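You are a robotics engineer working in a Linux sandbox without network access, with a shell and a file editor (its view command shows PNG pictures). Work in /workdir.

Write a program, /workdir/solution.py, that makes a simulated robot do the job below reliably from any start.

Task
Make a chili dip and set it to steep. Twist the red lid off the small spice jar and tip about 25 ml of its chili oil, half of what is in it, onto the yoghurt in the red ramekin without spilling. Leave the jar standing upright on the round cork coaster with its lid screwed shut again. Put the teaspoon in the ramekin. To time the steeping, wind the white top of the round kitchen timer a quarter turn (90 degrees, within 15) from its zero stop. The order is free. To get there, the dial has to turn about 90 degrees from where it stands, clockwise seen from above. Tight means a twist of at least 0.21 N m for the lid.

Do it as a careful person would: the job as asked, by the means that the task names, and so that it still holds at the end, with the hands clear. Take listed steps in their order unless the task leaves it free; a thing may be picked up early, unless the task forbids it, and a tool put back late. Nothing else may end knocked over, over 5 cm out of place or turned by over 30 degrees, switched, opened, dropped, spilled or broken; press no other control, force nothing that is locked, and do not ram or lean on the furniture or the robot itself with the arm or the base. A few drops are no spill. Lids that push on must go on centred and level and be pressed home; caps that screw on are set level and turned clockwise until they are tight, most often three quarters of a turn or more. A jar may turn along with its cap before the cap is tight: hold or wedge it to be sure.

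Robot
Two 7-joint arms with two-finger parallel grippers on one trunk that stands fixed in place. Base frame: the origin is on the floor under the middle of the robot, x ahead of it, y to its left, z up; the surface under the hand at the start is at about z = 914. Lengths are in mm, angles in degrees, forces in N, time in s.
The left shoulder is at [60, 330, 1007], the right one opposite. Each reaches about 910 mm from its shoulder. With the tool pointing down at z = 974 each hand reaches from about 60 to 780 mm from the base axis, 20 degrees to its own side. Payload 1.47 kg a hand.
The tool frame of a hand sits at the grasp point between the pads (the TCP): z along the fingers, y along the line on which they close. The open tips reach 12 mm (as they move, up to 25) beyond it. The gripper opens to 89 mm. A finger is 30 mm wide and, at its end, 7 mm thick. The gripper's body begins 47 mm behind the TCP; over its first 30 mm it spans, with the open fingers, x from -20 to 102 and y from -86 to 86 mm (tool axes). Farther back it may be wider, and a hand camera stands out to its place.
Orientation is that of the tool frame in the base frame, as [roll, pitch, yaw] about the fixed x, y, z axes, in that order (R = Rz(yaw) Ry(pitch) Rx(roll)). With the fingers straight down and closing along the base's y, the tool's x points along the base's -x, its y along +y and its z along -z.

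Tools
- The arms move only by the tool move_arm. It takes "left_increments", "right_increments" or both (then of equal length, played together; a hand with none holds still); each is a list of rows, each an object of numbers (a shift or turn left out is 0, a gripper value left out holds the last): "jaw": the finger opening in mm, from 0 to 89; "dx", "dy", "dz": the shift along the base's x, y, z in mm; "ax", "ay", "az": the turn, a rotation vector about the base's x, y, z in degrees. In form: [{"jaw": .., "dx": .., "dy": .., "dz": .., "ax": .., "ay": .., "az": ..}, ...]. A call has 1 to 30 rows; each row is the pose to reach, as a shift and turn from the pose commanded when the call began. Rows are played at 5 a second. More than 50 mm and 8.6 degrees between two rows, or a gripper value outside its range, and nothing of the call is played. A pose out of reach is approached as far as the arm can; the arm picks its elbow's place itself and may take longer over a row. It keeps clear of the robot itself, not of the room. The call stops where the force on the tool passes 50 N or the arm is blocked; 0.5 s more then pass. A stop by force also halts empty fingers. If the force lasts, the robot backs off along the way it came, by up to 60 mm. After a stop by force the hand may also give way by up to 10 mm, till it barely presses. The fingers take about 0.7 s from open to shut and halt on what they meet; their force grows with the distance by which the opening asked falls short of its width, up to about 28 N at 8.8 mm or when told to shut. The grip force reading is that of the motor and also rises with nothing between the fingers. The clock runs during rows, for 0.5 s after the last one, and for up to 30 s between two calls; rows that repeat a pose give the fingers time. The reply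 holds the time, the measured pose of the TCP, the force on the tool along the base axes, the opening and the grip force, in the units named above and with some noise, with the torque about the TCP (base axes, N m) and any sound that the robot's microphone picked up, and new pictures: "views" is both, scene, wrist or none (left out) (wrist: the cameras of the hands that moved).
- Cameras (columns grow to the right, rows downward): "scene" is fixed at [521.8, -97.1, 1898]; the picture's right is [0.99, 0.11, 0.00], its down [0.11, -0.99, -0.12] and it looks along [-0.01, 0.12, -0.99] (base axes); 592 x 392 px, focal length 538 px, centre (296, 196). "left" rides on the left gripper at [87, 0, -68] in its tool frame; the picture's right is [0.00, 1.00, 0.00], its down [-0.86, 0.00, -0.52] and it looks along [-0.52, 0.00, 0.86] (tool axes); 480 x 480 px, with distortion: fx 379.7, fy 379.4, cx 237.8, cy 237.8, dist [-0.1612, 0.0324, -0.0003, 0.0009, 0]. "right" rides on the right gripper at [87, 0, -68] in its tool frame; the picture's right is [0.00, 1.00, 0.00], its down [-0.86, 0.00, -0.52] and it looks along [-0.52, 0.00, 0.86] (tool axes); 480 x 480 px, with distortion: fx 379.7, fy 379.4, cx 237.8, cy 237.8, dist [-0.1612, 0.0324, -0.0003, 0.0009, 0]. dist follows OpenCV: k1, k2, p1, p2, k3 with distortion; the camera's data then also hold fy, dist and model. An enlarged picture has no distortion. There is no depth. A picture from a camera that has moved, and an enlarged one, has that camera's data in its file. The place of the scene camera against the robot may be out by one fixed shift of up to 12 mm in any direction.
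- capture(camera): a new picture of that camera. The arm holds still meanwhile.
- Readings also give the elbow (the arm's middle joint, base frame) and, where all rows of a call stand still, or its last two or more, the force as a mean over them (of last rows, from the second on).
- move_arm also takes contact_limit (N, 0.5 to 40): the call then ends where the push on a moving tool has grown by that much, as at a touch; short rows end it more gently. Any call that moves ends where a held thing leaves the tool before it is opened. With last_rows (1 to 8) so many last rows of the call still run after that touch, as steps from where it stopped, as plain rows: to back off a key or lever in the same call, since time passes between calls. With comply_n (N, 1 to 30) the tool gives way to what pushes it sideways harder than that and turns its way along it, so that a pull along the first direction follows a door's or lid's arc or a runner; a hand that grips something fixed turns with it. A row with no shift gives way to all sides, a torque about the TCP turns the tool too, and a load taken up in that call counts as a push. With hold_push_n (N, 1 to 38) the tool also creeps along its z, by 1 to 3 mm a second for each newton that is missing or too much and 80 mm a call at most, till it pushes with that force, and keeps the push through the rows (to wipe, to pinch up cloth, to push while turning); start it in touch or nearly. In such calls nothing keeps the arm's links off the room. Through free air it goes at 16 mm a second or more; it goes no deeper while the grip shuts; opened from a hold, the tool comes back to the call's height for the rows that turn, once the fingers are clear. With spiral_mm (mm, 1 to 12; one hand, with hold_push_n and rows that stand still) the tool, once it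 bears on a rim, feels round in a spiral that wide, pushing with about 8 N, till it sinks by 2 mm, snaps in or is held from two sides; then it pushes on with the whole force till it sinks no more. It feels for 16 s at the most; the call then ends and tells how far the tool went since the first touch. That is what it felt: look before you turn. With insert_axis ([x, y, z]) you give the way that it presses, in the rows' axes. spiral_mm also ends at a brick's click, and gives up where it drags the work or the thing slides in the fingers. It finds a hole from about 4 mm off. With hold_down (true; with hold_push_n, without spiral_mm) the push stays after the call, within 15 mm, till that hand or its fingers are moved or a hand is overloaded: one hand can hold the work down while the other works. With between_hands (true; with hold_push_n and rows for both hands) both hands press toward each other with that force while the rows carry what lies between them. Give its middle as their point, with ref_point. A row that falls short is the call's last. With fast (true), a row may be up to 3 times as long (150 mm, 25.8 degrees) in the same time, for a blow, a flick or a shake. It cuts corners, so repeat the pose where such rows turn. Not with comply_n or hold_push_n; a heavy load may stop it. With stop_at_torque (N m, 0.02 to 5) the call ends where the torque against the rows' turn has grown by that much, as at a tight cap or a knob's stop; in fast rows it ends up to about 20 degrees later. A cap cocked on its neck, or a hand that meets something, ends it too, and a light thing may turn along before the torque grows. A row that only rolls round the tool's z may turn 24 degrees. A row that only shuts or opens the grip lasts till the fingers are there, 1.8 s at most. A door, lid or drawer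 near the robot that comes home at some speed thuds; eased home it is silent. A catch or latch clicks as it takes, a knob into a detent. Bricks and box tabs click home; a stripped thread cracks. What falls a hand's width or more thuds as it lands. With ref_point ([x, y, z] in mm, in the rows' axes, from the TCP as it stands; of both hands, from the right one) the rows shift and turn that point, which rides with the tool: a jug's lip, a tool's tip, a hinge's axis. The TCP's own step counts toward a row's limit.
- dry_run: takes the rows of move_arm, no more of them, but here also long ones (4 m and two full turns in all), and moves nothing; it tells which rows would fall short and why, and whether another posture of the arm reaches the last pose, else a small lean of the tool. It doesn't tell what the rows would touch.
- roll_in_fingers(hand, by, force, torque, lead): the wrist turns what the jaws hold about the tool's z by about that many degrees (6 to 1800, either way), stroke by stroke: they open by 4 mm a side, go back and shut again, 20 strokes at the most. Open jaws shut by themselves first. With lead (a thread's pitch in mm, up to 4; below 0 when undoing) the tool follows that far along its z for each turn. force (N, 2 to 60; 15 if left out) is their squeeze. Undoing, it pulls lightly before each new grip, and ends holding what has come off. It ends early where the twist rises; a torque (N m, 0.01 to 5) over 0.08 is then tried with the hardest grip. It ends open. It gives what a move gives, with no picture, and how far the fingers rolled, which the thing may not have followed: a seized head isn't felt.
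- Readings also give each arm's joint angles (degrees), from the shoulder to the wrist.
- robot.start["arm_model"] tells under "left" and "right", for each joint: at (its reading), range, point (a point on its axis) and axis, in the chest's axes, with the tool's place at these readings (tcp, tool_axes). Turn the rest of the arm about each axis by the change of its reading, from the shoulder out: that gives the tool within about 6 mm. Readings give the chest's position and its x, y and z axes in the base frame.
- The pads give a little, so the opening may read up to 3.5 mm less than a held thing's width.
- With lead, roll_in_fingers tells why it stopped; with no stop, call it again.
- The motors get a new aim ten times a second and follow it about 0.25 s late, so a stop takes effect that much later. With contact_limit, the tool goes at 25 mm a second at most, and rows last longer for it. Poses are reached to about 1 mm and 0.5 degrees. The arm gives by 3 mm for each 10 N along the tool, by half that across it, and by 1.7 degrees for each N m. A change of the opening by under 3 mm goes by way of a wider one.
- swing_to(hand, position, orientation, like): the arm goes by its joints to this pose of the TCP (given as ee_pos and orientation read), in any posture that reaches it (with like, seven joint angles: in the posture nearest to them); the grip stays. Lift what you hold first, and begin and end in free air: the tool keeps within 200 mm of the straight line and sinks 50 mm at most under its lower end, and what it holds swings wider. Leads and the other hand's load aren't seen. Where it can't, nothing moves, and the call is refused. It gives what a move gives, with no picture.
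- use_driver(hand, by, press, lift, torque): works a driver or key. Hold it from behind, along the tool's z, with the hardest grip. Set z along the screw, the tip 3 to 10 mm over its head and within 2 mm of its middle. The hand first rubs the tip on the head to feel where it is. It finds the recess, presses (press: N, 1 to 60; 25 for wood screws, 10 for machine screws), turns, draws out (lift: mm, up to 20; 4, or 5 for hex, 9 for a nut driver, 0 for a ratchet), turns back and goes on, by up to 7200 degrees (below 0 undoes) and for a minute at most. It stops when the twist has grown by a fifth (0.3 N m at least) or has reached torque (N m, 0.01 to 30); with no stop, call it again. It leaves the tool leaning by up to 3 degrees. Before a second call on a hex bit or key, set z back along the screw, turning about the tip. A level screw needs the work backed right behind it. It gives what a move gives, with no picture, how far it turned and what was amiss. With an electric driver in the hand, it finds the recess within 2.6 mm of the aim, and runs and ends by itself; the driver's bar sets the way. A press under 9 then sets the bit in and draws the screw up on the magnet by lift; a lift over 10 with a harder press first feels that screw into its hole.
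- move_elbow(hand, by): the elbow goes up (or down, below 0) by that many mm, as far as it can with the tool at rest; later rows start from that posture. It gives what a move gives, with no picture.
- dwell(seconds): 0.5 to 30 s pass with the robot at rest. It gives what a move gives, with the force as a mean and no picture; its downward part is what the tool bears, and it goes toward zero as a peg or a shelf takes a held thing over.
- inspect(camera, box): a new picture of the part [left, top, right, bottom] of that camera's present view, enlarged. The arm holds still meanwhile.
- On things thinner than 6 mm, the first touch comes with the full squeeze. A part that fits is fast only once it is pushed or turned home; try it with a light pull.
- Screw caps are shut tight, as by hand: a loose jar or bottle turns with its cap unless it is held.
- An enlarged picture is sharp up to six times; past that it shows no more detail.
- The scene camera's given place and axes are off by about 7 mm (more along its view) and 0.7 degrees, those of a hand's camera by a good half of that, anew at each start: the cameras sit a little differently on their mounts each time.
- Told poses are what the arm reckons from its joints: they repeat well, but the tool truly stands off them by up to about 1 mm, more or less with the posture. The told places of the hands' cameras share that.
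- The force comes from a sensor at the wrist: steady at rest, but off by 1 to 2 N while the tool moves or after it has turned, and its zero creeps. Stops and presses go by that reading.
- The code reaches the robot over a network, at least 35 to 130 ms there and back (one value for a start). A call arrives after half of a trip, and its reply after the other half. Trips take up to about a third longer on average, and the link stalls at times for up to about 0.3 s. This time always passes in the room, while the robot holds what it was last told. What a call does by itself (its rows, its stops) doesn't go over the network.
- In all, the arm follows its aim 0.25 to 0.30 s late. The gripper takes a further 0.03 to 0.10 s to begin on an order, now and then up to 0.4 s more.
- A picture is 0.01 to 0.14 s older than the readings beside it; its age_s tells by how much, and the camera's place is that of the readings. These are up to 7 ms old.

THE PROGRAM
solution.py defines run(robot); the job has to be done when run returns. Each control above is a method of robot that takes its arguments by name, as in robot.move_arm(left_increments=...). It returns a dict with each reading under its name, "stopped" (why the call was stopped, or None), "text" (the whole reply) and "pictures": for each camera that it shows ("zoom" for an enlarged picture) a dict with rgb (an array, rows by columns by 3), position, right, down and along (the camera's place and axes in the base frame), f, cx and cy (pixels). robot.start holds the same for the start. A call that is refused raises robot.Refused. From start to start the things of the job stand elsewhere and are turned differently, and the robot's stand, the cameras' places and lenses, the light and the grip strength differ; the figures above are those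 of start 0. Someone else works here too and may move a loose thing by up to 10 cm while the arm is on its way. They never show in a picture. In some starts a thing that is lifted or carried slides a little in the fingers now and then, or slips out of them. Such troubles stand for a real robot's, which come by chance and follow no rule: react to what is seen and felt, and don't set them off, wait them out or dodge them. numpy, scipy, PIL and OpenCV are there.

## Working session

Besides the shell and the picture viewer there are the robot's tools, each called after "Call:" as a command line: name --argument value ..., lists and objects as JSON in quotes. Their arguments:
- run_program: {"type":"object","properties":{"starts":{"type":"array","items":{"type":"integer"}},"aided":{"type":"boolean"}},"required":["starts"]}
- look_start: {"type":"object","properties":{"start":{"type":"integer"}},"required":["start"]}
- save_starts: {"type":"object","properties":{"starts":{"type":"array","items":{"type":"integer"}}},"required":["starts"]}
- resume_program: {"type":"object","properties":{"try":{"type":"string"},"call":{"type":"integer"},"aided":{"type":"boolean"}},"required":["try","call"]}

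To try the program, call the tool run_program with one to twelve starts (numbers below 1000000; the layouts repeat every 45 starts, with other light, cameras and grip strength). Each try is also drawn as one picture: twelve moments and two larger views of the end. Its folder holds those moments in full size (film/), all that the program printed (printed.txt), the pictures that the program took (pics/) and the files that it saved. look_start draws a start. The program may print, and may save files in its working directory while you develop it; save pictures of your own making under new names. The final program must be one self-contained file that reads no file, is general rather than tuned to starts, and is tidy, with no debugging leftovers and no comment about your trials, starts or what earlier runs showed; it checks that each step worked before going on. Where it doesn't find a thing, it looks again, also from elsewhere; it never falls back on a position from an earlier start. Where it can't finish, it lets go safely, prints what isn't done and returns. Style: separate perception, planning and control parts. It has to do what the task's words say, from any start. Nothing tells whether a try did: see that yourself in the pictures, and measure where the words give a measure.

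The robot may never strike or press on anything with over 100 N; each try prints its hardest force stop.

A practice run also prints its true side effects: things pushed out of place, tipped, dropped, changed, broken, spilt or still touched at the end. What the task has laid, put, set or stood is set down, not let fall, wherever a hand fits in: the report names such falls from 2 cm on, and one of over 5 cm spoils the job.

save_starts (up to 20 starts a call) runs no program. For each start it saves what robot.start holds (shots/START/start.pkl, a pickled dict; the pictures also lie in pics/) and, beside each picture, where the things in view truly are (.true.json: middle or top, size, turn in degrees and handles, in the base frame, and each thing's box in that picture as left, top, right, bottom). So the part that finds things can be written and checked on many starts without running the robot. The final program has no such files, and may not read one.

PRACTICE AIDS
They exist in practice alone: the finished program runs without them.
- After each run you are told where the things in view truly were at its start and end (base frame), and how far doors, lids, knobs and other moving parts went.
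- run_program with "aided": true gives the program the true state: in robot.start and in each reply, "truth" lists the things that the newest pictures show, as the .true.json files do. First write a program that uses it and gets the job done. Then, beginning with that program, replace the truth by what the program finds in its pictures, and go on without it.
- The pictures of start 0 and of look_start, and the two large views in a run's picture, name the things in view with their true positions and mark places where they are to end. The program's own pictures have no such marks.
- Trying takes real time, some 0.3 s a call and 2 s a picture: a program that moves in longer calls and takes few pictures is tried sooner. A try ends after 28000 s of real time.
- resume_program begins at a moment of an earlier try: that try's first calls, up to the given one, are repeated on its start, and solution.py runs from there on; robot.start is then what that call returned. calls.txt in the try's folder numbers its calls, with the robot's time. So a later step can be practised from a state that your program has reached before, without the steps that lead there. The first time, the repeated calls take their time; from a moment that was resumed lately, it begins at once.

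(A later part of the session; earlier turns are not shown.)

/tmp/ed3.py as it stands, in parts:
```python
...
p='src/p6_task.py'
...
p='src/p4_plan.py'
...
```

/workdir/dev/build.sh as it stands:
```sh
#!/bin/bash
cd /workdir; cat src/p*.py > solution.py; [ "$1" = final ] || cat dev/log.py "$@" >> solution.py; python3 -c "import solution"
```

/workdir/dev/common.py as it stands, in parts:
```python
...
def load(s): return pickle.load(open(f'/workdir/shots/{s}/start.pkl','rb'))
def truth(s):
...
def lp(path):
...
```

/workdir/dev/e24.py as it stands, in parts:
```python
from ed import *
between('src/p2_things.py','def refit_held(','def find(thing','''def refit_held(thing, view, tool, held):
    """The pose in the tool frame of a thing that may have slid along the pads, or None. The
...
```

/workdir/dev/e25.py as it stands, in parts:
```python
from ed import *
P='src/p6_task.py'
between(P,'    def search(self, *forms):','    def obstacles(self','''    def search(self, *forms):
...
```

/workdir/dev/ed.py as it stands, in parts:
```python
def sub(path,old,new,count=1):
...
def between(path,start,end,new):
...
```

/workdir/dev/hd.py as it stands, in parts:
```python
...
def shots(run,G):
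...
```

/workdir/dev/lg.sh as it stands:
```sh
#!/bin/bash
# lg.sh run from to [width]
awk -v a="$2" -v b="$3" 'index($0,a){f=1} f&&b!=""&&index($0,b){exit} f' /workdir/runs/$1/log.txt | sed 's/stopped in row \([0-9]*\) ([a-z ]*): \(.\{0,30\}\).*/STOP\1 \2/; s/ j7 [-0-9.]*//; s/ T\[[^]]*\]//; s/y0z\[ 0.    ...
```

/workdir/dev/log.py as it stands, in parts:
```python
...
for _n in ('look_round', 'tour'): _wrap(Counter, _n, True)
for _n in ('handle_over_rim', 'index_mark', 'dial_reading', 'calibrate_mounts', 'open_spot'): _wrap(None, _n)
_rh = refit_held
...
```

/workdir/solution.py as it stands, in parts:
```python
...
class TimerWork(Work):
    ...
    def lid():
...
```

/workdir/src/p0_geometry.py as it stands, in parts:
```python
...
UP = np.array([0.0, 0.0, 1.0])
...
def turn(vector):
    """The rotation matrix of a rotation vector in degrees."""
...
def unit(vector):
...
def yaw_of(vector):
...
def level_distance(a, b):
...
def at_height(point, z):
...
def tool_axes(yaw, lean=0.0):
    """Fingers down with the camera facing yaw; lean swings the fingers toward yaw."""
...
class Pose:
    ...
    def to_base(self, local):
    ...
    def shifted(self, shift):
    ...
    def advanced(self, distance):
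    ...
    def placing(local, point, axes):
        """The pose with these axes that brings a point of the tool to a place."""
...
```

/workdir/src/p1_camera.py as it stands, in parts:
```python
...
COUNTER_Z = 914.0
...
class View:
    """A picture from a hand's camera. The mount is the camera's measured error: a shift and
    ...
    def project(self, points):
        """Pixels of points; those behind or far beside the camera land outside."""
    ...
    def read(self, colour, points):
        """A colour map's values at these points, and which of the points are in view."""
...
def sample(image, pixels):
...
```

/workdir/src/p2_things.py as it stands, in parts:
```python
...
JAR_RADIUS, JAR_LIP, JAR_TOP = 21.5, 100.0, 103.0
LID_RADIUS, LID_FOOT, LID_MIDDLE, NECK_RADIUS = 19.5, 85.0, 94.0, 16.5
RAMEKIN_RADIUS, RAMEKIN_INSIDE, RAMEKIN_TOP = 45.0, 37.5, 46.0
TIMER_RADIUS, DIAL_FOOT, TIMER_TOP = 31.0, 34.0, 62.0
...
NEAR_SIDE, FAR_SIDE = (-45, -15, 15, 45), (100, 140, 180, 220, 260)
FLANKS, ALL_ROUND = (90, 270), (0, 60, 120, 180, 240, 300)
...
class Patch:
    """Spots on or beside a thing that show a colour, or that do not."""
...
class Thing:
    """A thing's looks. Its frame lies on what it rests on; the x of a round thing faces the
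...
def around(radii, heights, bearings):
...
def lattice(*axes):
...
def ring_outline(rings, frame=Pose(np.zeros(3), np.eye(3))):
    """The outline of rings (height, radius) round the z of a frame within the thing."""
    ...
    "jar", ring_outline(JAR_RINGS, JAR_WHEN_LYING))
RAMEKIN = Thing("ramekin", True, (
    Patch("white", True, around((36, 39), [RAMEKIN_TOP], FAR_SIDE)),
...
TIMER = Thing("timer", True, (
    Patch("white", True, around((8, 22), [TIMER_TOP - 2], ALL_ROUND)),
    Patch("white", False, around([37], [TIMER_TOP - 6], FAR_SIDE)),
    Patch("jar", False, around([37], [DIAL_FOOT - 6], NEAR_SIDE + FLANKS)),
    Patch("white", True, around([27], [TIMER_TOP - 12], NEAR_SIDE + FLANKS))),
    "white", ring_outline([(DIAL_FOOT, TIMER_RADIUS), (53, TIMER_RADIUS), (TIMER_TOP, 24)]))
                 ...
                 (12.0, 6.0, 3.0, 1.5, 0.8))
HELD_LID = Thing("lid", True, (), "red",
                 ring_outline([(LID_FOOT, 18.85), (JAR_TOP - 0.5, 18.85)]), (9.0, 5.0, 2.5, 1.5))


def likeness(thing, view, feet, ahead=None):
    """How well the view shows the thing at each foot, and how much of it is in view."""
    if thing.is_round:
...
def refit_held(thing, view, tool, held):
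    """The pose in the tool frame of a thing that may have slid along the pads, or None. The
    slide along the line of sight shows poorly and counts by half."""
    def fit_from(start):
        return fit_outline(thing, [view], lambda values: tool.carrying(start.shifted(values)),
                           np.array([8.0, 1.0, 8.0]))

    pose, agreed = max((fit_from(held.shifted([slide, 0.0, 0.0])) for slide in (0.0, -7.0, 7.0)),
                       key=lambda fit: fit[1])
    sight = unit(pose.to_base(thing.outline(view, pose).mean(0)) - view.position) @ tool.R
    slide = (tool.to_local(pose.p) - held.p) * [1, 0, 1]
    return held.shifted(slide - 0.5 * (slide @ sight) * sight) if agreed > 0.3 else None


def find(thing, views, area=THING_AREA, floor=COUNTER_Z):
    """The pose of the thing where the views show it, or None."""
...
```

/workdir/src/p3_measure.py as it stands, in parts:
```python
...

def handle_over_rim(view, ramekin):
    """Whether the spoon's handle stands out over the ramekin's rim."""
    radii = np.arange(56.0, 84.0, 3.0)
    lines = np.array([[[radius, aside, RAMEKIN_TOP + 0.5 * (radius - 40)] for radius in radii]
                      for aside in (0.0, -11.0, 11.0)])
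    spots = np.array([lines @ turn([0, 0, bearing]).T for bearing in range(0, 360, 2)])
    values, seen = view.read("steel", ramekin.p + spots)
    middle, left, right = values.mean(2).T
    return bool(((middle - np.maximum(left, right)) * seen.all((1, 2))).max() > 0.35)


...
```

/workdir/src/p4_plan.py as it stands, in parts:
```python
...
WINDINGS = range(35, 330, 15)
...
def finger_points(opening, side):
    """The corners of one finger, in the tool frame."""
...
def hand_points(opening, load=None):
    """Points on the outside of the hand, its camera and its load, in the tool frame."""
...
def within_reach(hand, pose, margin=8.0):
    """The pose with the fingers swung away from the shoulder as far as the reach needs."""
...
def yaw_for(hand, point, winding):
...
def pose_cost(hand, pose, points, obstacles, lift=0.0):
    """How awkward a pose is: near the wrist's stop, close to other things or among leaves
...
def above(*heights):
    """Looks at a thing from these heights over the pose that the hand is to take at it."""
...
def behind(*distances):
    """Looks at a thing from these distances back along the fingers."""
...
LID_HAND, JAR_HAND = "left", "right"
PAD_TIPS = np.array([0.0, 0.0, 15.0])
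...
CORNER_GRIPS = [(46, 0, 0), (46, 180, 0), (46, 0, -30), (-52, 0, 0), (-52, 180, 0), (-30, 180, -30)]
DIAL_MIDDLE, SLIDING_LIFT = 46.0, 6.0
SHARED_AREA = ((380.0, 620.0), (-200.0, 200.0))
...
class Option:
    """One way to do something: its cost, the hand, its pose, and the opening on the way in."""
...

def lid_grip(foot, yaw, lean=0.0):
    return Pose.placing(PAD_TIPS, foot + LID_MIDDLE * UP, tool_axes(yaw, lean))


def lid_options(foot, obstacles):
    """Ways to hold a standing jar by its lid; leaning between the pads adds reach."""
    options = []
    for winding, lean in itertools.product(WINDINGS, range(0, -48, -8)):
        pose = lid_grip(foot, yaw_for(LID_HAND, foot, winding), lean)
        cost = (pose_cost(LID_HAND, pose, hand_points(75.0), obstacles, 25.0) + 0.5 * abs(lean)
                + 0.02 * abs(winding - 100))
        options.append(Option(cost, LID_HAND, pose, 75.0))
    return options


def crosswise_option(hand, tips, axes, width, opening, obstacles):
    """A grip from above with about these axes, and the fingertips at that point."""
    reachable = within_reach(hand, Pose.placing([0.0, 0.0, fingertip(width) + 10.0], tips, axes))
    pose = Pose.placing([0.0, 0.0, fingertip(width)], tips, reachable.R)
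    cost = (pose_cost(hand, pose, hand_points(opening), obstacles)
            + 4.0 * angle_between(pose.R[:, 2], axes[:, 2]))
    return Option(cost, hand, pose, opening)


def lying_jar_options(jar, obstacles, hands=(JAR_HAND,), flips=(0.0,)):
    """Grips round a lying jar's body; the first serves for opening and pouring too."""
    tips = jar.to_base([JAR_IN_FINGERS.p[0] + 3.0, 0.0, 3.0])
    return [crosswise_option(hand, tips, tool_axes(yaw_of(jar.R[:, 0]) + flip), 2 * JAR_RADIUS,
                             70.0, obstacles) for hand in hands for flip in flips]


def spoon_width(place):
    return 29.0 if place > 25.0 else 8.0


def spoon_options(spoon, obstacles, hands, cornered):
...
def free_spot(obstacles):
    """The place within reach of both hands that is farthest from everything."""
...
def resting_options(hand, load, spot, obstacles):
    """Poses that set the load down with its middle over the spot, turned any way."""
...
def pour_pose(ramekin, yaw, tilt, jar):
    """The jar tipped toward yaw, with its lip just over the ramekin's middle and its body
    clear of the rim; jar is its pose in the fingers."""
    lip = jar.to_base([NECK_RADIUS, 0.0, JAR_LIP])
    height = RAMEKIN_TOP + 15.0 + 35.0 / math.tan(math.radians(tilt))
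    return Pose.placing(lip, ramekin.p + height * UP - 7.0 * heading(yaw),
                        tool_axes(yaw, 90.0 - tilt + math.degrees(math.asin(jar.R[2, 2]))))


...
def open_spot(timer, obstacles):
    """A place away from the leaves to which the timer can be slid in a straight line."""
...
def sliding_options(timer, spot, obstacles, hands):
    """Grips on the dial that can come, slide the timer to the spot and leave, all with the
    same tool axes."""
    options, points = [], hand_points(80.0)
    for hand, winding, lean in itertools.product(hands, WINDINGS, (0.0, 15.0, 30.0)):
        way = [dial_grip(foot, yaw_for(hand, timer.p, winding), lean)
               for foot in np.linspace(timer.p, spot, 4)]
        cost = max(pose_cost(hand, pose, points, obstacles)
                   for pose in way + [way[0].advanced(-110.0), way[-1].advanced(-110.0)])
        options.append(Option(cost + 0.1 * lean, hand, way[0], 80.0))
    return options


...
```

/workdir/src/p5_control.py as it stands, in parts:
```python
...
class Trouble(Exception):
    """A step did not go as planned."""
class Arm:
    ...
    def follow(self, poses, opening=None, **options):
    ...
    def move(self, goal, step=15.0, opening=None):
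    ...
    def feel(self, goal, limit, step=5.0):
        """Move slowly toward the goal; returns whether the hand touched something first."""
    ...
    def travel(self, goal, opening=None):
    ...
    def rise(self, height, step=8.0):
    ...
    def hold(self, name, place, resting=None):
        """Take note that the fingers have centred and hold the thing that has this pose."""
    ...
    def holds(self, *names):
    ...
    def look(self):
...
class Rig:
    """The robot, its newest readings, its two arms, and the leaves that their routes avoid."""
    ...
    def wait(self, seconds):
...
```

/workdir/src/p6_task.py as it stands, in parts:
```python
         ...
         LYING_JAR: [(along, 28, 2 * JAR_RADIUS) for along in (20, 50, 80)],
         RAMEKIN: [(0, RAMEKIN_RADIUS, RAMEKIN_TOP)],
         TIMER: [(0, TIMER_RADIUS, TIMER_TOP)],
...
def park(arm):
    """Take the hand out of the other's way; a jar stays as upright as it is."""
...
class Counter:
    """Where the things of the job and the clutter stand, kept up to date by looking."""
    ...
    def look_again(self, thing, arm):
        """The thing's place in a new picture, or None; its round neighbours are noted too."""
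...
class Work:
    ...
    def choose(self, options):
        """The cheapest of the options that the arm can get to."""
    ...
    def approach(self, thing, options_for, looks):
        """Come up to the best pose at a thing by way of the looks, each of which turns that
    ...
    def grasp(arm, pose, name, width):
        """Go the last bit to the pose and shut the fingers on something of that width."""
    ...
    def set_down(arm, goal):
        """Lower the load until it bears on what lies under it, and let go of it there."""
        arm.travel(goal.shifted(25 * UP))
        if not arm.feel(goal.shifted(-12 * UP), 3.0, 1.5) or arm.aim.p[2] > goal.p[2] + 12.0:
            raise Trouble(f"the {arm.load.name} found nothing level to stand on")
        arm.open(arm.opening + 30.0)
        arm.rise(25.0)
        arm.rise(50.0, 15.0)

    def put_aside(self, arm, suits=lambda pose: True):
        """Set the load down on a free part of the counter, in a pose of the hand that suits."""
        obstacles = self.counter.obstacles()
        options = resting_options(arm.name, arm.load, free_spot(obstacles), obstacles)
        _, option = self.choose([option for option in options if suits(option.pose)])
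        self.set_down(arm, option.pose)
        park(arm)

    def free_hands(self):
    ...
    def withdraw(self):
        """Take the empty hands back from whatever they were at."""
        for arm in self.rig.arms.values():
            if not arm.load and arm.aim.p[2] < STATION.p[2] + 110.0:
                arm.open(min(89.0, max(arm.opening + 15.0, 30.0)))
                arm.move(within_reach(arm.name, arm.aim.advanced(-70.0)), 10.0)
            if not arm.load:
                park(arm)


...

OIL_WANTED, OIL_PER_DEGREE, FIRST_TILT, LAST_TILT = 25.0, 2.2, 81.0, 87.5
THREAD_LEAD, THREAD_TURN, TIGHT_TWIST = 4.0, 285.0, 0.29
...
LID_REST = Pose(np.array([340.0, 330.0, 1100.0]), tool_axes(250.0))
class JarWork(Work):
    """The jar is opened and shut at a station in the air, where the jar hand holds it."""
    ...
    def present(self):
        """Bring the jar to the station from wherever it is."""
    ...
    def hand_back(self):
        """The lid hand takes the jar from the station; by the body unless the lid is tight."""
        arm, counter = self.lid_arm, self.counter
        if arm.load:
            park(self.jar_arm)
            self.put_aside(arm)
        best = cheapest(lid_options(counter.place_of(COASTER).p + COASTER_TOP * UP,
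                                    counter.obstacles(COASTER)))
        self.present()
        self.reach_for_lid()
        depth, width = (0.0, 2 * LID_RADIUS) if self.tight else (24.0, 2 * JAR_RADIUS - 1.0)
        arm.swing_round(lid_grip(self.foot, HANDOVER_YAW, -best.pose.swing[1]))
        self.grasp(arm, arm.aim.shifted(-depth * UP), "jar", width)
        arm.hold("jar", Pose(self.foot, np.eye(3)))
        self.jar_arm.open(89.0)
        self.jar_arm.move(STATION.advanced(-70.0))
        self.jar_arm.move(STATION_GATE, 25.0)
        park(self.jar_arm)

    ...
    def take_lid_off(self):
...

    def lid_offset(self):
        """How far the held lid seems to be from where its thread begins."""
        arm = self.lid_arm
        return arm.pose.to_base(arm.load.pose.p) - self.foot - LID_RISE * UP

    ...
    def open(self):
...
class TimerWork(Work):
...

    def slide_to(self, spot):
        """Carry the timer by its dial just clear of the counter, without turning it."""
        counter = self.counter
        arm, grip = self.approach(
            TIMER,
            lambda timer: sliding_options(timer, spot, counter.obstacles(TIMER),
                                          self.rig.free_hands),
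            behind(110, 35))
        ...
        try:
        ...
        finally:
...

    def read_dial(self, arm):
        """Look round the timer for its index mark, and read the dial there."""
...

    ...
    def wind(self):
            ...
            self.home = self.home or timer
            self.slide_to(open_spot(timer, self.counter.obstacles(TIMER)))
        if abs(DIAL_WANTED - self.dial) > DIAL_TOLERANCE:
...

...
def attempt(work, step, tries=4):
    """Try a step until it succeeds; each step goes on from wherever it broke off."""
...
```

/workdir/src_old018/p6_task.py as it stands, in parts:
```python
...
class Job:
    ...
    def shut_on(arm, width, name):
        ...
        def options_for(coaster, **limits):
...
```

```bash
cd /workdir && rm -rf src_old024 && cp -r src src_old024 && cat > dev/e26.py <<'EOF'
from ed import *
# A
sub('src/p2_things.py','''    pose, agreed = max((fit_from(held.shifted([slide, 0.0, 0.0])) for slide in (0.0, -7.0, 7.0)),
                       key=lambda fit: fit[1])
''','''    pose, agreed = max((fit_from(held.shifted(slide)) for slide in lattice((0, -7, 7), [0], (0, 7))),
                       key=lambda fit: fit[1])
''')
sub('src/p2_things.py','if agreed > 0.3 else None','if agreed > 0.2 else None')
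sub('src/p6_task.py','25.0, 2.2, 81.0, 87.5','25.0, 2.2, 81.0, 93.0')
sub('src/p4_plan.py','35.0 / math.tan(math.radians(tilt))','35.0 / math.tan(math.radians(min(tilt, 86.0)))')
# B
sub('src/p6_task.py','arm.open(arm.opening + 30.0)','arm.open(arm.opening + 8.0)')
# C
between('src/p6_task.py','    def slide_to(self, spot):','    def read_dial','''    def carry(self, arm, goal):
        """Take the timer by its dial just clear of the counter to the goal, and let go."""
        start, places = arm.aim, self.counter.places
        arm.shut_on("dial", 2 * TIMER_RADIUS)
        arm.hold("timer", places[TIMER])
        try:
            arm.move(start.shifted(SLIDING_LIFT * UP), 3.0)
            arm.feel(goal.shifted(SLIDING_LIFT * UP), 5.0, 10.0)
        finally:
            arm.feel(Pose(at_height(arm.aim.p, goal.p[2] - 5.0), goal.R), 3.0, 1.5)
            places[TIMER] = places[TIMER].shifted(at_height(arm.aim.p - start.p, 0.0))
            arm.open(SLIDING_OPENING)

    def slide_to(self, spot, pauses=()):
        """The fingers open at each pause on the way, so that a leaf caught in them gets free."""
        counter = self.counter
        arm, grip = self.approach(
            TIMER,
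            lambda timer: sliding_options(timer, spot, counter.obstacles(TIMER),
                                          self.rig.free_hands),
            behind(110, 35))
        way = spot - counter.places[TIMER].p
        if arm.feel(grip, 6.0):
            raise Trouble(f"the {arm.name} hand met something at the dial")
        for stage in [pause * unit(way) for pause in pauses if pause < np.linalg.norm(way)] + [way]:
            self.carry(arm, grip.shifted(stage))
        arm.move(within_reach(arm.name, arm.aim.advanced(-110.0)), 10.0)
        seen = counter.look_again(TIMER, arm)
        park(arm)
        if not seen or level_distance(seen.p, spot) > 18.0:
            raise Trouble("the timer is not where it was to be slid")

''')
sub('src/p6_task.py','self.slide_to(open_spot(timer, self.counter.obstacles(TIMER)))','self.slide_to(open_spot(timer, self.counter.obstacles(TIMER)), (20.0, 45.0, 70.0))')
sub('src/p4_plan.py','DIAL_MIDDLE, SLIDING_LIFT = 46.0, 6.0','DIAL_MIDDLE, SLIDING_LIFT, SLIDING_OPENING = 46.0, 6.0, 76.0')
sub('src/p4_plan.py','options, points = [], hand_points(80.0)','options, points = [], hand_points(SLIDING_OPENING)')
sub('src/p4_plan.py','hand, way[0], 80.0))','hand, way[0], SLIDING_OPENING))')
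sub('src/p6_task.py','''                arm.move(within_reach(arm.name, arm.aim.advanced(-70.0)), 10.0)''','''                arm.move(within_reach(arm.name, arm.aim.advanced(-100.0)), 10.0)''')
# D
sub('src/p2_things.py','''RAMEKIN = Thing(''','''LID = Thing("lid", True, (
    Patch("red", True, around((5, 14), [LID_HEIGHT], ALL_ROUND)),
    Patch("jar", False, around([27], [LID_HEIGHT], FAR_SIDE)),
    Patch("jar", False, around([27], [0], NEAR_SIDE + FLANKS))),
    "red", ring_outline([(0.5, LID_RADIUS), (LID_HEIGHT - 0.5, LID_RADIUS)]))
RAMEKIN = Thing(''')
sub('src/p2_things.py','''LID_RADIUS, LID_FOOT, LID_MIDDLE, NECK_RADIUS = 19.5, 85.0, 94.0, 16.5
''','''LID_RADIUS, LID_HEIGHT, LID_FOOT, LID_MIDDLE, NECK_RADIUS = 19.5, 18.0, 85.0, 94.0, 16.5
''')
sub('src/p3_measure.py','''def handle_over_rim(''','''def is_hollow(view, lid):
    """Whether a loose lid lies open side up, with its far inner wall darker than its rim."""
    bearings = yaw_of(lid.p - view.position) + np.arange(-50, 51, 5)
    rim, wall = (sample(view.rgb[..., 0], view.project(lid.p + around(radii, [LID_HEIGHT], bearings)))
                 .reshape(len(radii), -1).mean(1) for radii in (range(16, 21), range(11, 17)))
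    return rim.max() > 1.25 * wall.min()


def handle_over_rim(''')
between('src/p4_plan.py','def lid_grip(','def crosswise_option','''def lid_grip(foot, yaw, lean=0.0):
    """The grip on the lid of a jar with that foot; the fingertips stay clear of the counter."""
    pose = Pose.placing(PAD_TIPS, foot + LID_MIDDLE * UP, tool_axes(yaw, lean))
    lowest = pose.to_base(finger_points(2 * LID_RADIUS, 1))[:, 2].min()
    return pose.shifted(max(0.0, COUNTER_Z + 1.5 - lowest) * UP)


def lid_options(foot, obstacles):
    """Ways to take a lid from above; leaning between the pads adds reach."""
    options = []
    for winding, lean in itertools.product(WINDINGS, range(0, -48, -8)):
        pose = lid_grip(foot, yaw_for(LID_HAND, foot, winding), lean)
        cost = (pose_cost(LID_HAND, pose, hand_points(75.0), obstacles, 25.0) + 0.5 * abs(lean)
                + 0.02 * abs(winding - 100))
        options.append(Option(cost, LID_HAND, pose, 75.0))
    return options


def lid_swing(foot, yaw):
    """Grips on a lid, through a quarter turn of the hand about its closing line."""
    return [lid_grip(foot, yaw, lean) for lean in np.linspace(-60.0, 30.0, 16)]


def swing_options(foot, obstacles):
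    """Grips on a lid from which the hand can make that quarter turn."""
    options = []
    for winding in WINDINGS:
        swing = lid_swing(foot, yaw_for(LID_HAND, foot, winding))
        cost = max(pose_cost(LID_HAND, pose, hand_points(55.0), obstacles, 30.0)
                   for pose in swing[::5])
        options.append(Option(cost + 0.02 * abs(winding - 180), LID_HAND, swing[0], 55.0))
    return options


''')
sub('src/p6_task.py','''         RAMEKIN: [(0, RAMEKIN_RADIUS''','''         LID: [(0, LID_RADIUS, LID_HEIGHT)],
         RAMEKIN: [(0, RAMEKIN_RADIUS''')
sub('src/p6_task.py','''    def lid_offset(self):''','''    def pick_up_lid(self, options_for):
        """Grip the lid where it lies; returns whether its open side is up."""
        arm, counter = self.lid_arm, self.counter
        _, grip = self.approach(
            LID, lambda lid: options_for(lid.p - LID_FOOT * UP, counter.obstacles(LID)),
            above(90, 30))
        hollow = is_hollow(arm.look(), counter.places[LID])
        self.grasp(arm, grip, "lid", 2 * LID_RADIUS)
        arm.hold("lid", counter.places.pop(LID).shifted(-LID_FOOT * UP))
        return hollow

    def swing_lid(self, yaw):
        """Give the held lid a quarter turn and set it down; returns its place as a jar's foot."""
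        arm, middle = self.lid_arm, self.lid_arm.load.pose.to_base(LID_MIDDLE * UP)
        place = at_height(arm.aim.to_base(middle), COUNTER_Z + 35.0)
        swing = [Pose.placing(middle, place, pose.R) for pose in lid_swing(place, yaw)]
        arm.move(swing[0], 8.0)
        arm.follow(swing)
        arm.feel(arm.aim.shifted(-30 * UP), 2.5, 1.5)
        arm.open(50.0)
        return at_height(place, COUNTER_Z + LID_RADIUS - LID_MIDDLE)

    def turn_lid_over(self):
        """Two quarter turns, between which the lid stands on its edge inside the fingers."""
        arm = self.lid_arm
        self.pick_up_lid(swing_options)
        yaw = arm.aim.yaw
        foot = self.swing_lid(yaw)
        arm.follow(lid_swing(foot, yaw)[::-1])
        arm.shut_on("lid", 2 * LID_RADIUS)
        arm.hold("lid", Pose(foot, np.eye(3)))
        self.counter.places[LID] = Pose(at_height(self.swing_lid(yaw), COUNTER_Z), np.eye(3))
        arm.rise(40.0)

    def fetch_lid(self):
        """Pick up a lid that has been lost. One that can't be taken top up and straight from
        above is first brought to a free spot."""
        arm = self.lid_arm
        park(self.jar_arm)
        for _ in range(3):
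            hollow = self.pick_up_lid(lid_options)
            if not hollow and np.linalg.norm(arm.aim.swing) < 2.0:
                arm.travel(LID_REST)
                return
            self.counter.places[LID] = self.put_aside(arm)
            if hollow:
                self.turn_lid_over()
        raise Trouble("the lid could not be picked up top up")

    def lid_offset(self):''')
sub('src/p6_task.py','''        """Set the load down on a free part of the counter, in a pose of the hand that suits."""
        obstacles = self.counter.obstacles()
        options = resting_options(arm.name, arm.load, free_spot(obstacles), obstacles)
        _, option = self.choose([option for option in options if suits(option.pose)])
        self.set_down(arm, option.pose)
        park(arm)
''','''        """Set the load down on a free part of the counter, in a pose of the hand that suits;
        returns that place."""
        obstacles = self.counter.obstacles()
        spot = free_spot(obstacles)
        options = resting_options(arm.name, arm.load, spot, obstacles)
        _, option = self.choose([option for option in options if suits(option.pose)])
        self.set_down(arm, option.pose)
        park(arm)
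        return Pose(spot, np.eye(3))
''')
sub('src/p6_task.py','''        self.present()
        if self.lid_on:
            self.take_lid_off()
        if not arm.holds("lid"):
            raise Trouble("the lid is no longer in the hand")
''','''        if not (self.lid_on or arm.holds("lid")):
            self.fetch_lid()
        self.present()
        if self.lid_on:
            self.take_lid_off()
''')
sub('dev/log.py',"for _n in ('handle_over_rim',","for _n in ('is_hollow', 'handle_over_rim',")
EOF
cd dev && python3 e26.py && cd .. && dev/build.sh && cd dev && cat > t28.py <<'EOF'
from hd import *
G={}; exec(''.join(open(f).read() for f in sorted(glob.glob('/workdir/src/p*.py'))),G); globals().update({k:v for k,v in G.items() if not k.startswith('__')})
np.set_printoptions(precision=1,suppress=True,linewidth=200)
m,t=pickle.load(open('/workdir/runs/024_start41/dev.pkl','rb'))['optics']['left']
V=[View(lp(f),'left',m,t) for f in sorted(glob.glob('/workdir/runs/028_start41/pics/*left.png'))[1:7]]
l=find(LID,V); print(l and l.p,[is_hollow(v,l) for v in V])
V=[View(lp('/workdir/runs/027_start41/pics/153_left.png'),'left',m,t)]
l=find(LID,V); print(l and l.p,[is_hollow(v,l) for v in V])
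for run in sorted(glob.glob('/workdir/runs/02[234]_*')):
    if not os.path.exists(run+'/dev.pkl'): continue
    S=[v for n,v,T,last,s in shots(run,G)[:12] if s['camera']=='left']
    l=find(LID,S); print(run[-12:],l and l.p)
EOF
python3 t28.py
```

```text
[440.9 150.5 914. ] [np.False_, np.False_, np.False_, np.False_, np.False_, np.False_]
[594.5 127.  914. ] [np.True_]
/022_start16 None
s/022_start3 None
/022_start39 None
/022_start43 [312.9 178.4 914. ]
/023_start24 None
/023_start32 None
/023_start37 None
/023_start39 None
/024_start11 None
/024_start18 None
/024_start19 None
/024_start25 None
/024_start26 None
/024_start30 None
/024_start35 None
/024_start36 None
/024_start38 None
s/024_start4 None
/024_start41 [ 505.1 -286.7  914. ]
s/024_start9 None
```

```bash
cd /workdir && python3 -c "
import sys; sys.path.insert(0,'dev')
from common import *
print({k:v['centre'] for k,v in truth(41).items()})" ; cat > dev/drop_lid.py <<'EOF'

def _drop(arm):
    load, arm.load = arm.load, None
    arm.follow([arm.aim] * 3, 70.0); arm.follow([arm.aim] * 3, 0.0); arm.rig.wait(2.0)
def _run(robot):
    rig = Rig(robot); counter = Counter(rig); jar = JarWork(rig, counter); arm = jar.lid_arm
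    attempt(jar, counter.survey); attempt(jar, jar.open)
    arm.travel(LID_REST); park(jar.jar_arm)
    def flip():
        counter.places[LID] = jar.put_aside(arm); jar.turn_lid_over(); park(arm); del counter.places[LID]
    print('flip', attempt(jar, flip, 1))
    print('fetch', attempt(jar, jar.fetch_lid))
    if arm.load:
        arm.travel(Pose(np.array([480.0, 100.0, 1150.0]), arm.aim.R)); _drop(arm); jar.withdraw()
    print('shut', attempt(jar, jar.shut))
    print('stand', attempt(jar, jar.stand_on_coaster))
EOF
dev/build.sh dev/drop_lid.py
```

```text
{'spice jar': [534.0, 35.0, 964.0], 'ramekin': [529.0, -321.0, 937.0], 'coaster': [555.0, -176.0, 917.0], 'teaspoon': [661.0, -232.0, 921.0], 'dial': [385.0, 70.0, 962.0], 'kitchen timer': [385.0, 70.0, 931.0], 'lid': [534.0, 35.0, 1008.0], 'grass leaves': [646.0, 308.0, 1092.0]}
```

Call:
run_program --starts '[14,17,15]' --aided true

```text
start 14: the program ran to its end; ended at 532 s after 262 calls; force stops 0; side effects: spice jar is still touched; picture: runs/029_start14/film.png
truly, at the start (base frame, mm): spice jar middle [466.0, -163.0, 964.0], turned 29.0 degrees; ramekin middle [295.0, -166.0, 937.0], turned -100.0 degrees; coaster middle [574.0, 89.0, 917.0], turned -174.0 degrees; teaspoon middle [593.0, -251.0, 921.0], turned 165.0 degrees; dial middle [435.0, 168.0, 962.0], turned to 0.0 degrees (shut 0.0, open 355.0); kitchen timer middle [435.0, 168.0, 931.0], turned -33.0 degrees; lid middle [466.0, -163.0, 1008.0], turned 29.0 degrees; grass leaves middle [596.0, 308.0, 1092.0], turned to 1.4 degrees (shut -85.0, open 70.0); grass leaves middle [644.0, 277.0, 1073.0], turned to 0.3 degrees (shut -85.0, open 70.0); grass leaves middle [675.0, 320.0, 1157.0], turned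 to 0.0 degrees (shut -85.0, open 70.0); grass leaves middle [655.0, 350.0, 1160.0], turned to 0.0 degrees (shut -85.0, open 70.0); grass leaves middle [598.0, 389.0, 1108.0], turned to 0.8 degrees (shut -85.0, open 70.0); grass leaves middle [621.0, 381.0, 1154.0], turned to 0.8 degrees (shut -85.0, open 70.0); grass leaves middle [717.0, 277.0, 1084.0], turned to 0.1 degrees (shut -85.0, open 70.0); grass leaves middle [730.0, 283.0, 1124.0], turned to 0.2 degrees (shut -85.0, open 70.0); grass leaves middle [734.0, 289.0, 1118.0], turned to 0.0 degrees (shut -85.0, open 70.0)
truly, at the end (base frame, mm): spice jar middle [503.0, 41.0, 1108.0], turned 48.0 degrees; ramekin middle [295.0, -166.0, 937.0], turned -100.0 degrees; coaster middle [574.0, 89.0, 917.0], turned -174.0 degrees; teaspoon middle [593.0, -251.0, 921.0], turned 165.0 degrees; dial middle [435.0, 168.0, 962.0], turned to 0.0 degrees (shut 0.0, open 355.0); kitchen timer middle [435.0, 168.0, 931.0], turned -33.0 degrees; lid middle [481.0, -78.0, 923.0], turned 11.0 degrees; grass leaves middle [644.0, 277.0, 1073.0], turned to 0.3 degrees (shut -85.0, open 70.0); grass leaves middle [596.0, 308.0, 1092.0], turned to 1.4 degrees (shut -85.0, open 70.0); grass leaves middle [717.0, 277.0, 1084.0], turned to 0.1 degrees (shut -85.0, open 70.0); grass leaves middle [675.0, 320.0, 1157.0], turned to 0.0 degrees (shut -85.0, open 70.0); grass leaves middle [730.0, 283.0, 1124.0], turned to 0.2 degrees (shut -85.0, open 70.0); grass leaves middle [734.0, 289.0, 1118.0], turned to 0.0 degrees (shut -85.0, open 70.0); grass leaves middle [655.0, 350.0, 1160.0], turned to 0.0 degrees (shut -85.0, open 70.0); grass leaves middle [621.0, 381.0, 1154.0], turned to 0.8 degrees (shut -85.0, open 70.0); grass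 leaves middle [598.0, 389.0, 1108.0], turned to 0.8 degrees (shut -85.0, open 70.0)
truly, parts that move: dial turns from 0 (shut) to 355 (open) degrees: 0 at the start, 0 to 0 on the way, 0 at the end; grass leaves turns from -85 (shut) to 70 (open) degrees: 1.4 at the start, 0 to 1.4 on the way, 0 at the end; grass leaves turns from -85 (shut) to 70 (open) degrees: 0.3 at the start, 0 to 0.3 on the way, 0 at the end; grass leaves turns from -85 (shut) to 70 (open) degrees: 0.8 at the start, 0.8 to 0.8 on the way, 0.8 at the end; grass leaves turns from -85 (shut) to 70 (open) degrees: 0.1 at the start, 0.1 to 0.2 on the way, 0.2 at the end; grass leaves turns from -85 (shut) to 70 (open) degrees: 0 at the start, 0 to 0 on the way, 0 at the end; grass leaves turns from -85 (shut) to 70 (open) degrees: 0 at the start, 0 to 0 on the way, 0 at the end; grass leaves turns from -85 (shut) to 70 (open) degrees: 0.1 at the start, 0.1 to 0.1 on the way, 0.1 at the end
Trouble: the lid slipped out of the left hand
flip False
fetch True
Trouble: the lid slipped out of the left hand
Trouble: the right hand could not reach its pose
Trouble: the right hand could not reach its pose
Trouble: the right hand could not reach its pose
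shut False
Trouble: the right hand could not reach its pose
Trouble: the right hand could not reach its pose
Trouble: the right hand could not reach its pose
Trouble: the right hand could not reach its pose
Trouble: the right hand could not reach its pose
stand False
sim time 531.5 calls 262 cpu 11

start 17: the program ran to its end; ended at 697 s after 377 calls; force stops 0; side effects: none; picture: runs/029_start17/film.png
truly, at the start (base frame, mm): spice jar middle [548.0, -52.0, 964.0], turned -171.0 degrees; ramekin middle [284.0, -132.0, 937.0], turned -21.0 degrees; coaster middle [657.0, 107.0, 917.0], turned 179.0 degrees; teaspoon middle [566.0, -185.0, 921.0], turned 66.0 degrees; dial middle [283.0, -17.0, 962.0], turned to 0.0 degrees (shut 0.0, open 355.0); lid middle [548.0, -52.0, 1008.0], turned -171.0 degrees; kitchen timer middle [283.0, -17.0, 931.0], turned 70.0 degrees; grass leaves middle [596.0, 308.0, 1092.0], turned to 1.4 degrees (shut -85.0, open 70.0); succulent middle [600.0, -370.0, 966.0], turned 20.0 degrees; grass leaves middle [644.0, 277.0, 1073.0], turned to 0.3 degrees (shut -85.0, open 70.0); grass leaves middle [621.0, 381.0, 1154.0], turned to 0.8 degrees (shut -85.0, open 70.0); grass leaves middle [598.0, 389.0, 1108.0], turned to 0.8 degrees (shut -85.0, open 70.0); grass leaves middle [675.0, 320.0, 1157.0], turned to 0.0 degrees (shut -85.0, open 70.0); grass leaves middle [655.0, 350.0, 1160.0], turned to 0.0 degrees (shut -85.0, open 70.0)
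truly, at the end (base frame, mm): spice jar middle [658.0, 107.0, 970.0], turned 81.0 degrees; ramekin middle [284.0, -132.0, 937.0], turned -21.0 degrees; coaster middle [657.0, 107.0, 917.0], turned 179.0 degrees; teaspoon middle [566.0, -185.0, 921.0], turned 66.0 degrees; dial middle [283.0, -17.0, 962.0], turned to 0.0 degrees (shut 0.0, open 355.0); grass leaves middle [598.0, 389.0, 1108.0], turned to 0.8 degrees (shut -85.0, open 70.0); grass leaves middle [621.0, 381.0, 1154.0], turned to 0.8 degrees (shut -85.0, open 70.0); grass leaves middle [596.0, 308.0, 1092.0], turned to 1.4 degrees (shut -85.0, open 70.0); grass leaves middle [655.0, 350.0, 1160.0], turned to 0.0 degrees (shut -85.0, open 70.0); grass leaves middle [674.0, 414.0, 1125.0], turned to 0.0 degrees (shut -85.0, open 70.0); grass leaves middle [675.0, 320.0, 1157.0], turned to 0.0 degrees (shut -85.0, open 70.0); grass leaves middle [668.0, 440.0, 1105.0], turned to 0.0 degrees (shut -85.0, open 70.0); grass leaves middle [644.0, 277.0, 1073.0], turned to 0.3 degrees (shut -85.0, open 70.0); succulent middle [600.0, -370.0, 966.0], turned 20.0 degrees
truly, parts that move: dial turns from 0 (shut) to 355 (open) degrees: 0 at the start, 0 to 0 on the way, 0 at the end; grass leaves turns from -85 (shut) to 70 (open) degrees: 1.4 at the start, 0 to 1.4 on the way, 0 at the end; grass leaves turns from -85 (shut) to 70 (open) degrees: 0.3 at the start, 0 to 0.3 on the way, 0.3 at the end; grass leaves turns from -85 (shut) to 70 (open) degrees: 0.8 at the start, 0.8 to 0.8 on the way, 0.8 at the end; grass leaves turns from -85 (shut) to 70 (open) degrees: 0 at the start, 0 to 0 on the way, 0 at the end; grass leaves turns from -85 (shut) to 70 (open) degrees: 0.1 at the start, 0.1 to 0.2 on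 the way, 0.2 at the end; grass leaves turns from -85 (shut) to 70 (open) degrees: 0 at the start, 0 to 0 on the way, 0 at the end; grass leaves turns from -85 (shut) to 70 (open) degrees: 0.1 at the start, 0.1 to 0.1 on the way, 0.1 at the end
Trouble: the jar slipped out of the left hand
flip True
fetch True
shut True
stand True
sim time 696.9 calls 377 cpu 15

start 15: the program ran to its end; ended at 223 s after 120 calls; force stops 1, the hardest at 54 N; side effects: spice jar tipped; spice jar is still touched; picture: runs/029_start15/film.png
truly, at the start (base frame, mm): spice jar middle [273.0, 52.0, 964.0], turned -154.0 degrees; ramekin middle [575.0, 90.0, 937.0], turned 136.0 degrees; coaster middle [515.0, 230.0, 917.0], turned 78.0 degrees; teaspoon middle [654.0, -128.0, 921.0], turned 11.0 degrees; dial middle [417.0, 19.0, 962.0], turned to 0.0 degrees (shut 0.0, open 355.0); lid middle [273.0, 52.0, 1008.0], turned -154.0 degrees; kitchen timer middle [417.0, 19.0, 931.0], turned -170.0 degrees; grass leaves middle [596.0, 408.0, 1092.0], turned to 1.4 degrees (shut -85.0, open 70.0); grass leaves middle [644.0, 377.0, 1073.0], turned to 0.3 degrees (shut -85.0, open 70.0); grass leaves middle [675.0, 420.0, 1157.0], turned to 0.0 degrees (shut -85.0, open 70.0); grass leaves middle [621.0, 481.0, 1154.0], turned to 0.8 degrees (shut -85.0, open 70.0); grass leaves middle [655.0, 450.0, 1160.0], turned to 0.0 degrees (shut -85.0, open 70.0); grass leaves middle [598.0, 489.0, 1108.0], turned to 0.8 degrees (shut -85.0, open 70.0); grass leaves middle [717.0, 377.0, 1084.0], turned to 0.1 degrees (shut -85.0, open 70.0); grass leaves middle [730.0, 383.0, 1124.0], turned to 0.2 degrees (shut -85.0, open 70.0)
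truly, at the end (base frame, mm): spice jar middle [365.0, -282.0, 1239.0], turned -138.0 degrees; ramekin middle [575.0, 90.0, 937.0], turned 136.0 degrees; coaster middle [515.0, 230.0, 917.0], turned 78.0 degrees; teaspoon middle [654.0, -128.0, 921.0], turned 11.0 degrees; dial middle [417.0, 19.0, 962.0], turned to 0.0 degrees (shut 0.0, open 355.0); lid middle [382.0, -199.0, 923.0], turned -65.0 degrees; kitchen timer middle [417.0, 19.0, 931.0], turned -170.0 degrees; succulent middle [600.0, -270.0, 966.0], turned 20.0 degrees; measuring jug middle [600.0, -480.0, 986.0], turned 100.0 degrees
truly, parts that move: dial turns from 0 (shut) to 355 (open) degrees: 0 at the start, 0 to 0 on the way, 0 at the end; grass leaves turns from -85 (shut) to 70 (open) degrees: 1.4 at the start, 0 to 1.4 on the way, 0 at the end; grass leaves turns from -85 (shut) to 70 (open) degrees: 0.3 at the start, 0 to 0.3 on the way, 0 at the end; grass leaves turns from -85 (shut) to 70 (open) degrees: 0.8 at the start, 0.8 to 0.8 on the way, 0.8 at the end; grass leaves turns from -85 (shut) to 70 (open) degrees: 0.1 at the start, 0.1 to 0.2 on the way, 0.1 at the end; grass leaves turns from -85 (shut) to 70 (open) degrees: 0 at the start, 0 to 0 on the way, 0 at the end; grass leaves turns from -85 (shut) to 70 (open) degrees: 0.1 at the start, 0.1 to 0.1 on the way, 0.1 at the end; grass leaves turns from -85 (shut) to 70 (open) degrees: 0 at the start, 0 to 0 on the way, 0 at the end
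Trouble: the left hand could not reach its pose
Trouble: the left hand could not reach its pose
flip False
Trouble: the left hand could not reach its pose
Trouble: the left hand could not reach its pose
Trouble: the left hand could not reach its pose
Trouble: the left hand could not reach its pose
Trouble: the left hand could not reach its pose
fetch False
Trouble: the left hand could not reach its pose
Trouble: the left hand could not reach its pose
Trouble: the left hand could not reach its pose
Trouble: the left hand could not reach its pose
Trouble: the left hand could not reach its pose
shut False
Trouble: the right hand was stopped: stopped in row 14 (left hand): the force on the tool passed its limit at 54 N (the readings are from after the stop) (hand on the other arm); the commanded pose is now the measured one
Trouble: the left hand was stopped: stopped in row 10 (left hand): the arm was blocked (hand on the other arm); the commanded pose is now the measured one
Trouble: the left hand was stopped: stopped in row 11 (left hand): the arm was blocked (hand on the other arm); the commanded pose is now the measured one
Trouble: the left hand could not reach its pose
Trouble: the left hand could not reach its pose
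stand False
sim time 222.6 calls 120 cpu 7
```

```bash
cd /workdir && dev/lg.sh 029_start14 "> put_aside" "> stand_on" 200 | grep -v "dwell\|in leaves\|held spice\|^< note\|capture" | cut -c1-190 | awk 'NR<=62'; echo ......; dev/lg.sh 029_start14 "> shut(" "> stand_on" 330 | grep -v "dwell\|in leaves\|held spice\|^< note\|capture" | tail -32
```

```text
> put_aside(left)
< choose = (left,opt(0 P[460. -80. 938.]y67s[0. 0.] w113 m109))
> set_down(left, P[460. -80. 938.]y67s[0. 0.])
 80 t171 l n30 p[460.6, -80.0, 1068.4] o[-179.9, 0.0, -113.0] F[0.6, 0.3, 0.2] w38.8
 81 t173 l n8 p[459.6, -80.3, 962.8] o[180.0, 0.0, -112.9] F[0.4, 0.4, 0.2] w38.8
 82 t178 l n25 {'contact_limit': 3.0} p[460.1, -79.9, 937.8] o[180.0, 0.0, -112.9] F[0.0, -0.4, 0.8] w38.8 STOP20 the force on the tool changed 
 83 t179 l n2 p[460.2, -79.9, 937.8] o[180.0, 0.0, -112.9] F[-0.2, -0.2, 0.4] w46.8
 84 t180 l n4 p[459.7, -79.6, 963.0] o[180.0, 0.0, -112.9] F[-0.4, -0.6, 0.0] w46.8
 85 t182 l n4 p[460.1, -79.9, 1013.1] o[180.0, 0.0, -112.9] F[-0.1, -0.1, 0.3] w46.8
 86 t186 l n19 p[269.9, 400.7, 1250.1] o[-180.0, -0.3, -110.2] F[-0.1, -0.2, -0.1] w46.8
< put_aside = P[460. -80. 914.]
> turn_lid_over()
> pick_up_lid()
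> approach(lid, (.,.))
< choose = (left,opt(7 P[465.6 -68.3 940.5]y64s[ 0. 60.] w109 m170))
 88 t191 l n17 p[466.1, -68.2, 1030.7] o[-179.5, -60.0, -116.4] F[-0.5, -0.2, 0.3] w88.7
 MOVED lid [ 503. 40. 1154.] -> [460. -80. 923.] tilt 0
 91 t194 l n2 p[466.0, -68.5, 1030.6] o[-179.5, -60.0, -116.4] F[-0.3, -0.2, 0.2] w54.9
 92 t197 l n13 {'contact_limit': 6.0} p[465.2, -69.3, 970.7] o[-179.6, -60.0, -116.3] F[-0.3, -0.1, -0.1] w54.9
< approach = (left,P[465.3 -68.7 940.5]y64s[ 0. 60.])
< is_hollow(P[459.6 -80.4 914. ]) = False
> grasp(left, P[465.3 -68.7 940.5]y64s[ 0. 60.], lid, 39.00)
 97 t202 l n7 {'contact_limit': 6.0} p[465.5, -68.7, 940.4] o[-179.6, -60.0, -116.3] F[0.3, 0.4, 0.5] w54.9
 98 t204 l n3 p[465.6, -68.8, 940.5] o[-179.5, -60.0, -116.4] F[0.4, 0.3, 0.4] w38.8
< pick_up_lid = False
> swing_lid(64.29)
 99 t205 l n4 p[465.5, -68.9, 966.7] o[-179.5, -60.0, -116.4] F[0.6, 0.1, 0.0] w38.8
 100 t208 l n16 p[456.2, -85.1, 971.0] o[-179.9, -17.5, -116.1] F[-0.1, -0.3, 0.1] w0.0 STOP10 the held thing left the tool; 
! swing_lid Trouble('the lid slipped out of the left hand')
> withdraw()
 101 t209 l n2 p[457.9, -82.6, 971.3] o[-179.8, -17.5, -115.7] F[0.4, 0.2, 0.3] w30.1
 102 t212 l n10 p[470.7, -55.0, 1065.9] o[-179.8, -17.5, -115.7] F[0.4, 0.2, 0.0] w30.1
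 103 t216 l n16 p[272.0, 402.9, 1250.1] o[-180.0, 0.1, -110.1] F[0.4, 0.5, 0.3] w30.1
> fetch_lid()
 104 t216 r n1 p[340.0, -400.0, 1179.8] o[-179.9, 90.0, 118.1] F[0.3, 0.0, -1.6] w42.5
> pick_up_lid()
> approach(lid, (.,.))
> tour()
 105 t217 r n1 p[340.0, -400.0, 1179.8] o[-179.3, 90.0, 118.7] F[0.2, 0.0, -1.8] w42.5
 106 t218 l n1 p[272.1, 402.5, 1250.2] o[179.9, 0.1, -110.1] F[0.4, 0.6, -0.1] w30.1
 107 t222 l n13 p[422.1, 62.0, 1230.2] o[-179.7, -5.0, -159.9] F[0.5, 0.2, -0.4] w30.1
 109 t224 l n1 p[420.3, 59.9, 1230.4] o[179.8, -5.1, -159.8] F[0.1, 0.2, 0.1] w30.1
 MOVED lid [460. -80. 923.] -> [464. -77. 923.] tilt 0
 112 t229 l n18 p[470.0, 170.2, 1249.5] o[179.6, -19.9, -80.1] F[0.7, 0.1, -0.1] w30.1
 115 t234 l n16 p[499.3, 120.2, 1259.6] o[179.6, -35.0, -15.1] F[0.5, 0.3, 0.1] w30.1
 118 t238 l n9 p[520.2, 300.4, 1300.3] o[179.7, -34.8, 5.1] F[0.6, 0.0, -0.2] w30.1
 121 t243 l n17 p[439.7, 250.4, 1239.9] o[179.7, -9.9, 69.8] F[0.5, 0.6, 0.1] w30.1
 124 t251 l n30 p[367.3, 314.3, 1232.3] o[179.8, -1.6, -113.8] F[0.2, 0.2, -0.2] w30.1
 125 t254 l n9 p[350.1, 330.8, 1229.7] o[179.8, 0.0, -159.9] F[0.2, 0.2, 0.0] w30.1
 128 t258 l n12 p[270.0, 399.8, 1249.9] o[179.8, -0.2, -109.7] F[0.6, 0.4, -0.3] w30.1
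< tour = .
< choose = (left,opt(0 P[462.9 -75.7 939.5]y65s[0. 0.] w110 m110))
 130 t264 l n18 p[462.4, -75.3, 1029.5] o[179.7, -0.1, -114.9] F[0.3, 0.5, -0.1] w88.3
 133 t267 l n2 p[462.4, -75.2, 1029.9] o[180.0, 0.3, -114.9] F[0.7, 0.5, -0.3] w74.4
 134 t270 l n13 {'contact_limit': 6.0} p[461.8, -78.1, 969.7] o[180.0, 0.3, -114.9] F[-0.4, -0.1, 0.1] w74.4
< approach = (left,P[462. -78.8 939.5]y65s[0. 0.])
< is_hollow(P[462. -78.8 914. ]) = False
> grasp(left, P[462. -78.8 939.5]y65s[0. 0.], lid, 39.00)
 139 t275 l n7 {'contact_limit': 6.0} p[460.9, -78.8, 939.3] o[179.9, 0.3, -114.9] F[0.3, 0.4, 0.2] w74.4
 140 t277 l n3 p[461.3, -78.5, 939.4] o[179.7, 0.0, -114.9] F[-0.2, 0.1, 0.0] w38.8
< pick_up_lid = False
 141 t284 l n30 p[371.7, 224.0, 1092.0] o[179.9, 0.1, 22.1] F[0.3, -0.5, -0.4] w38.4
......
 MOVED lid [479. 98. 923.] -> [331. 316. 923.] tilt 0
 214 t424 l n12 p[269.9, 400.0, 1250.0] o[-179.9, 0.2, -110.2] F[-0.5, -0.2, -0.3] w30.1
< tour = .
< choose = (left,opt(0 P[331.8 316. 939.5]y77s[0. 0.] w80 m371))
 216 t427 l n10 p[331.5, 316.0, 1029.5] o[179.9, 0.2, -103.2] F[-0.6, -0.3, 0.2] w88.7
 219 t430 l n2 p[331.5, 316.0, 1029.5] o[-180.0, 0.2, -103.1] F[-0.7, -0.2, 0.0] w74.7
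 220 t433 l n13 {'contact_limit': 6.0} p[329.8, 314.5, 969.4] o[-180.0, 0.2, -103.1] F[0.1, 0.1, 0.0] w74.7
< approach = (left,P[329.9 314.1 939.5]y77s[0. 0.])
< is_hollow(P[329.9 314.1 914. ]) = False
> grasp(left, P[329.9 314.1 939.5]y77s[0. 0.], lid, 39.00)
 225 t438 l n7 {'contact_limit': 6.0} p[329.9, 314.1, 939.4] o[-180.0, 0.2, -103.1] F[-0.2, -0.1, -0.3] w74.7
 226 t440 l n3 p[329.9, 314.1, 939.5] o[-180.0, 0.2, -103.1] F[-0.2, -0.2, -0.1] w38.8
< pick_up_lid = False
 227 t446 l n30 p[338.0, 326.6, 1093.5] o[179.7, 0.0, 35.3] F[0.3, 0.0, -0.4] w38.8
 228 t448 l n7 p[339.5, 329.9, 1100.1] o[179.8, 0.1, 69.8] F[-0.2, -0.5, -0.3] w38.8
> present()
 229 t454 r n27 p[400.3, -80.1, 1160.7] o[-179.9, 45.3, 171.9] F[0.1, 0.4, -1.5] w42.5
 230 t457 r n21 p[432.4, -40.5, 1142.3] o[179.7, 59.9, 171.6] F[-0.1, 0.1, -1.6] w42.5 right hand out of reach, approached as far as the arm can: row 8 (row 8: the arm would meet the other arm; short by 9.0 mm and 2.0 degrees)
! present Trouble('the right hand could not reach its pose')
> withdraw()
> shut()
> present()
 231 t459 r n8 p[400.6, -79.8, 1159.9] o[-179.7, 44.8, 172.4] F[0.2, 0.2, -1.6] w42.5
 232 t461 r n21 p[433.6, -39.9, 1140.8] o[-179.5, 59.8, 172.6] F[-0.3, -0.1, -1.6] w42.5 right hand out of reach, approached as far as the arm can: row 8 (row 8: the arm would meet the other arm; short by 8.0 mm and 2.0 degrees)
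! present Trouble('the right hand could not reach its pose')
> withdraw()
> shut()
> present()
 233 t464 r n8 p[400.3, -79.8, 1160.7] o[179.5, 45.1, 171.6] F[0.0, 0.2, -1.7] w42.5
 234 t466 r n21 p[433.2, -40.4, 1141.8] o[179.8, 59.8, 171.9] F[0.1, 0.1, -1.5] w42.5 right hand out of reach, approached as far as the arm can: row 8 (row 8: the arm would meet the other arm; short by 8.0 mm and 2.0 degrees)
! present Trouble('the right hand could not reach its pose')
> withdraw()
```

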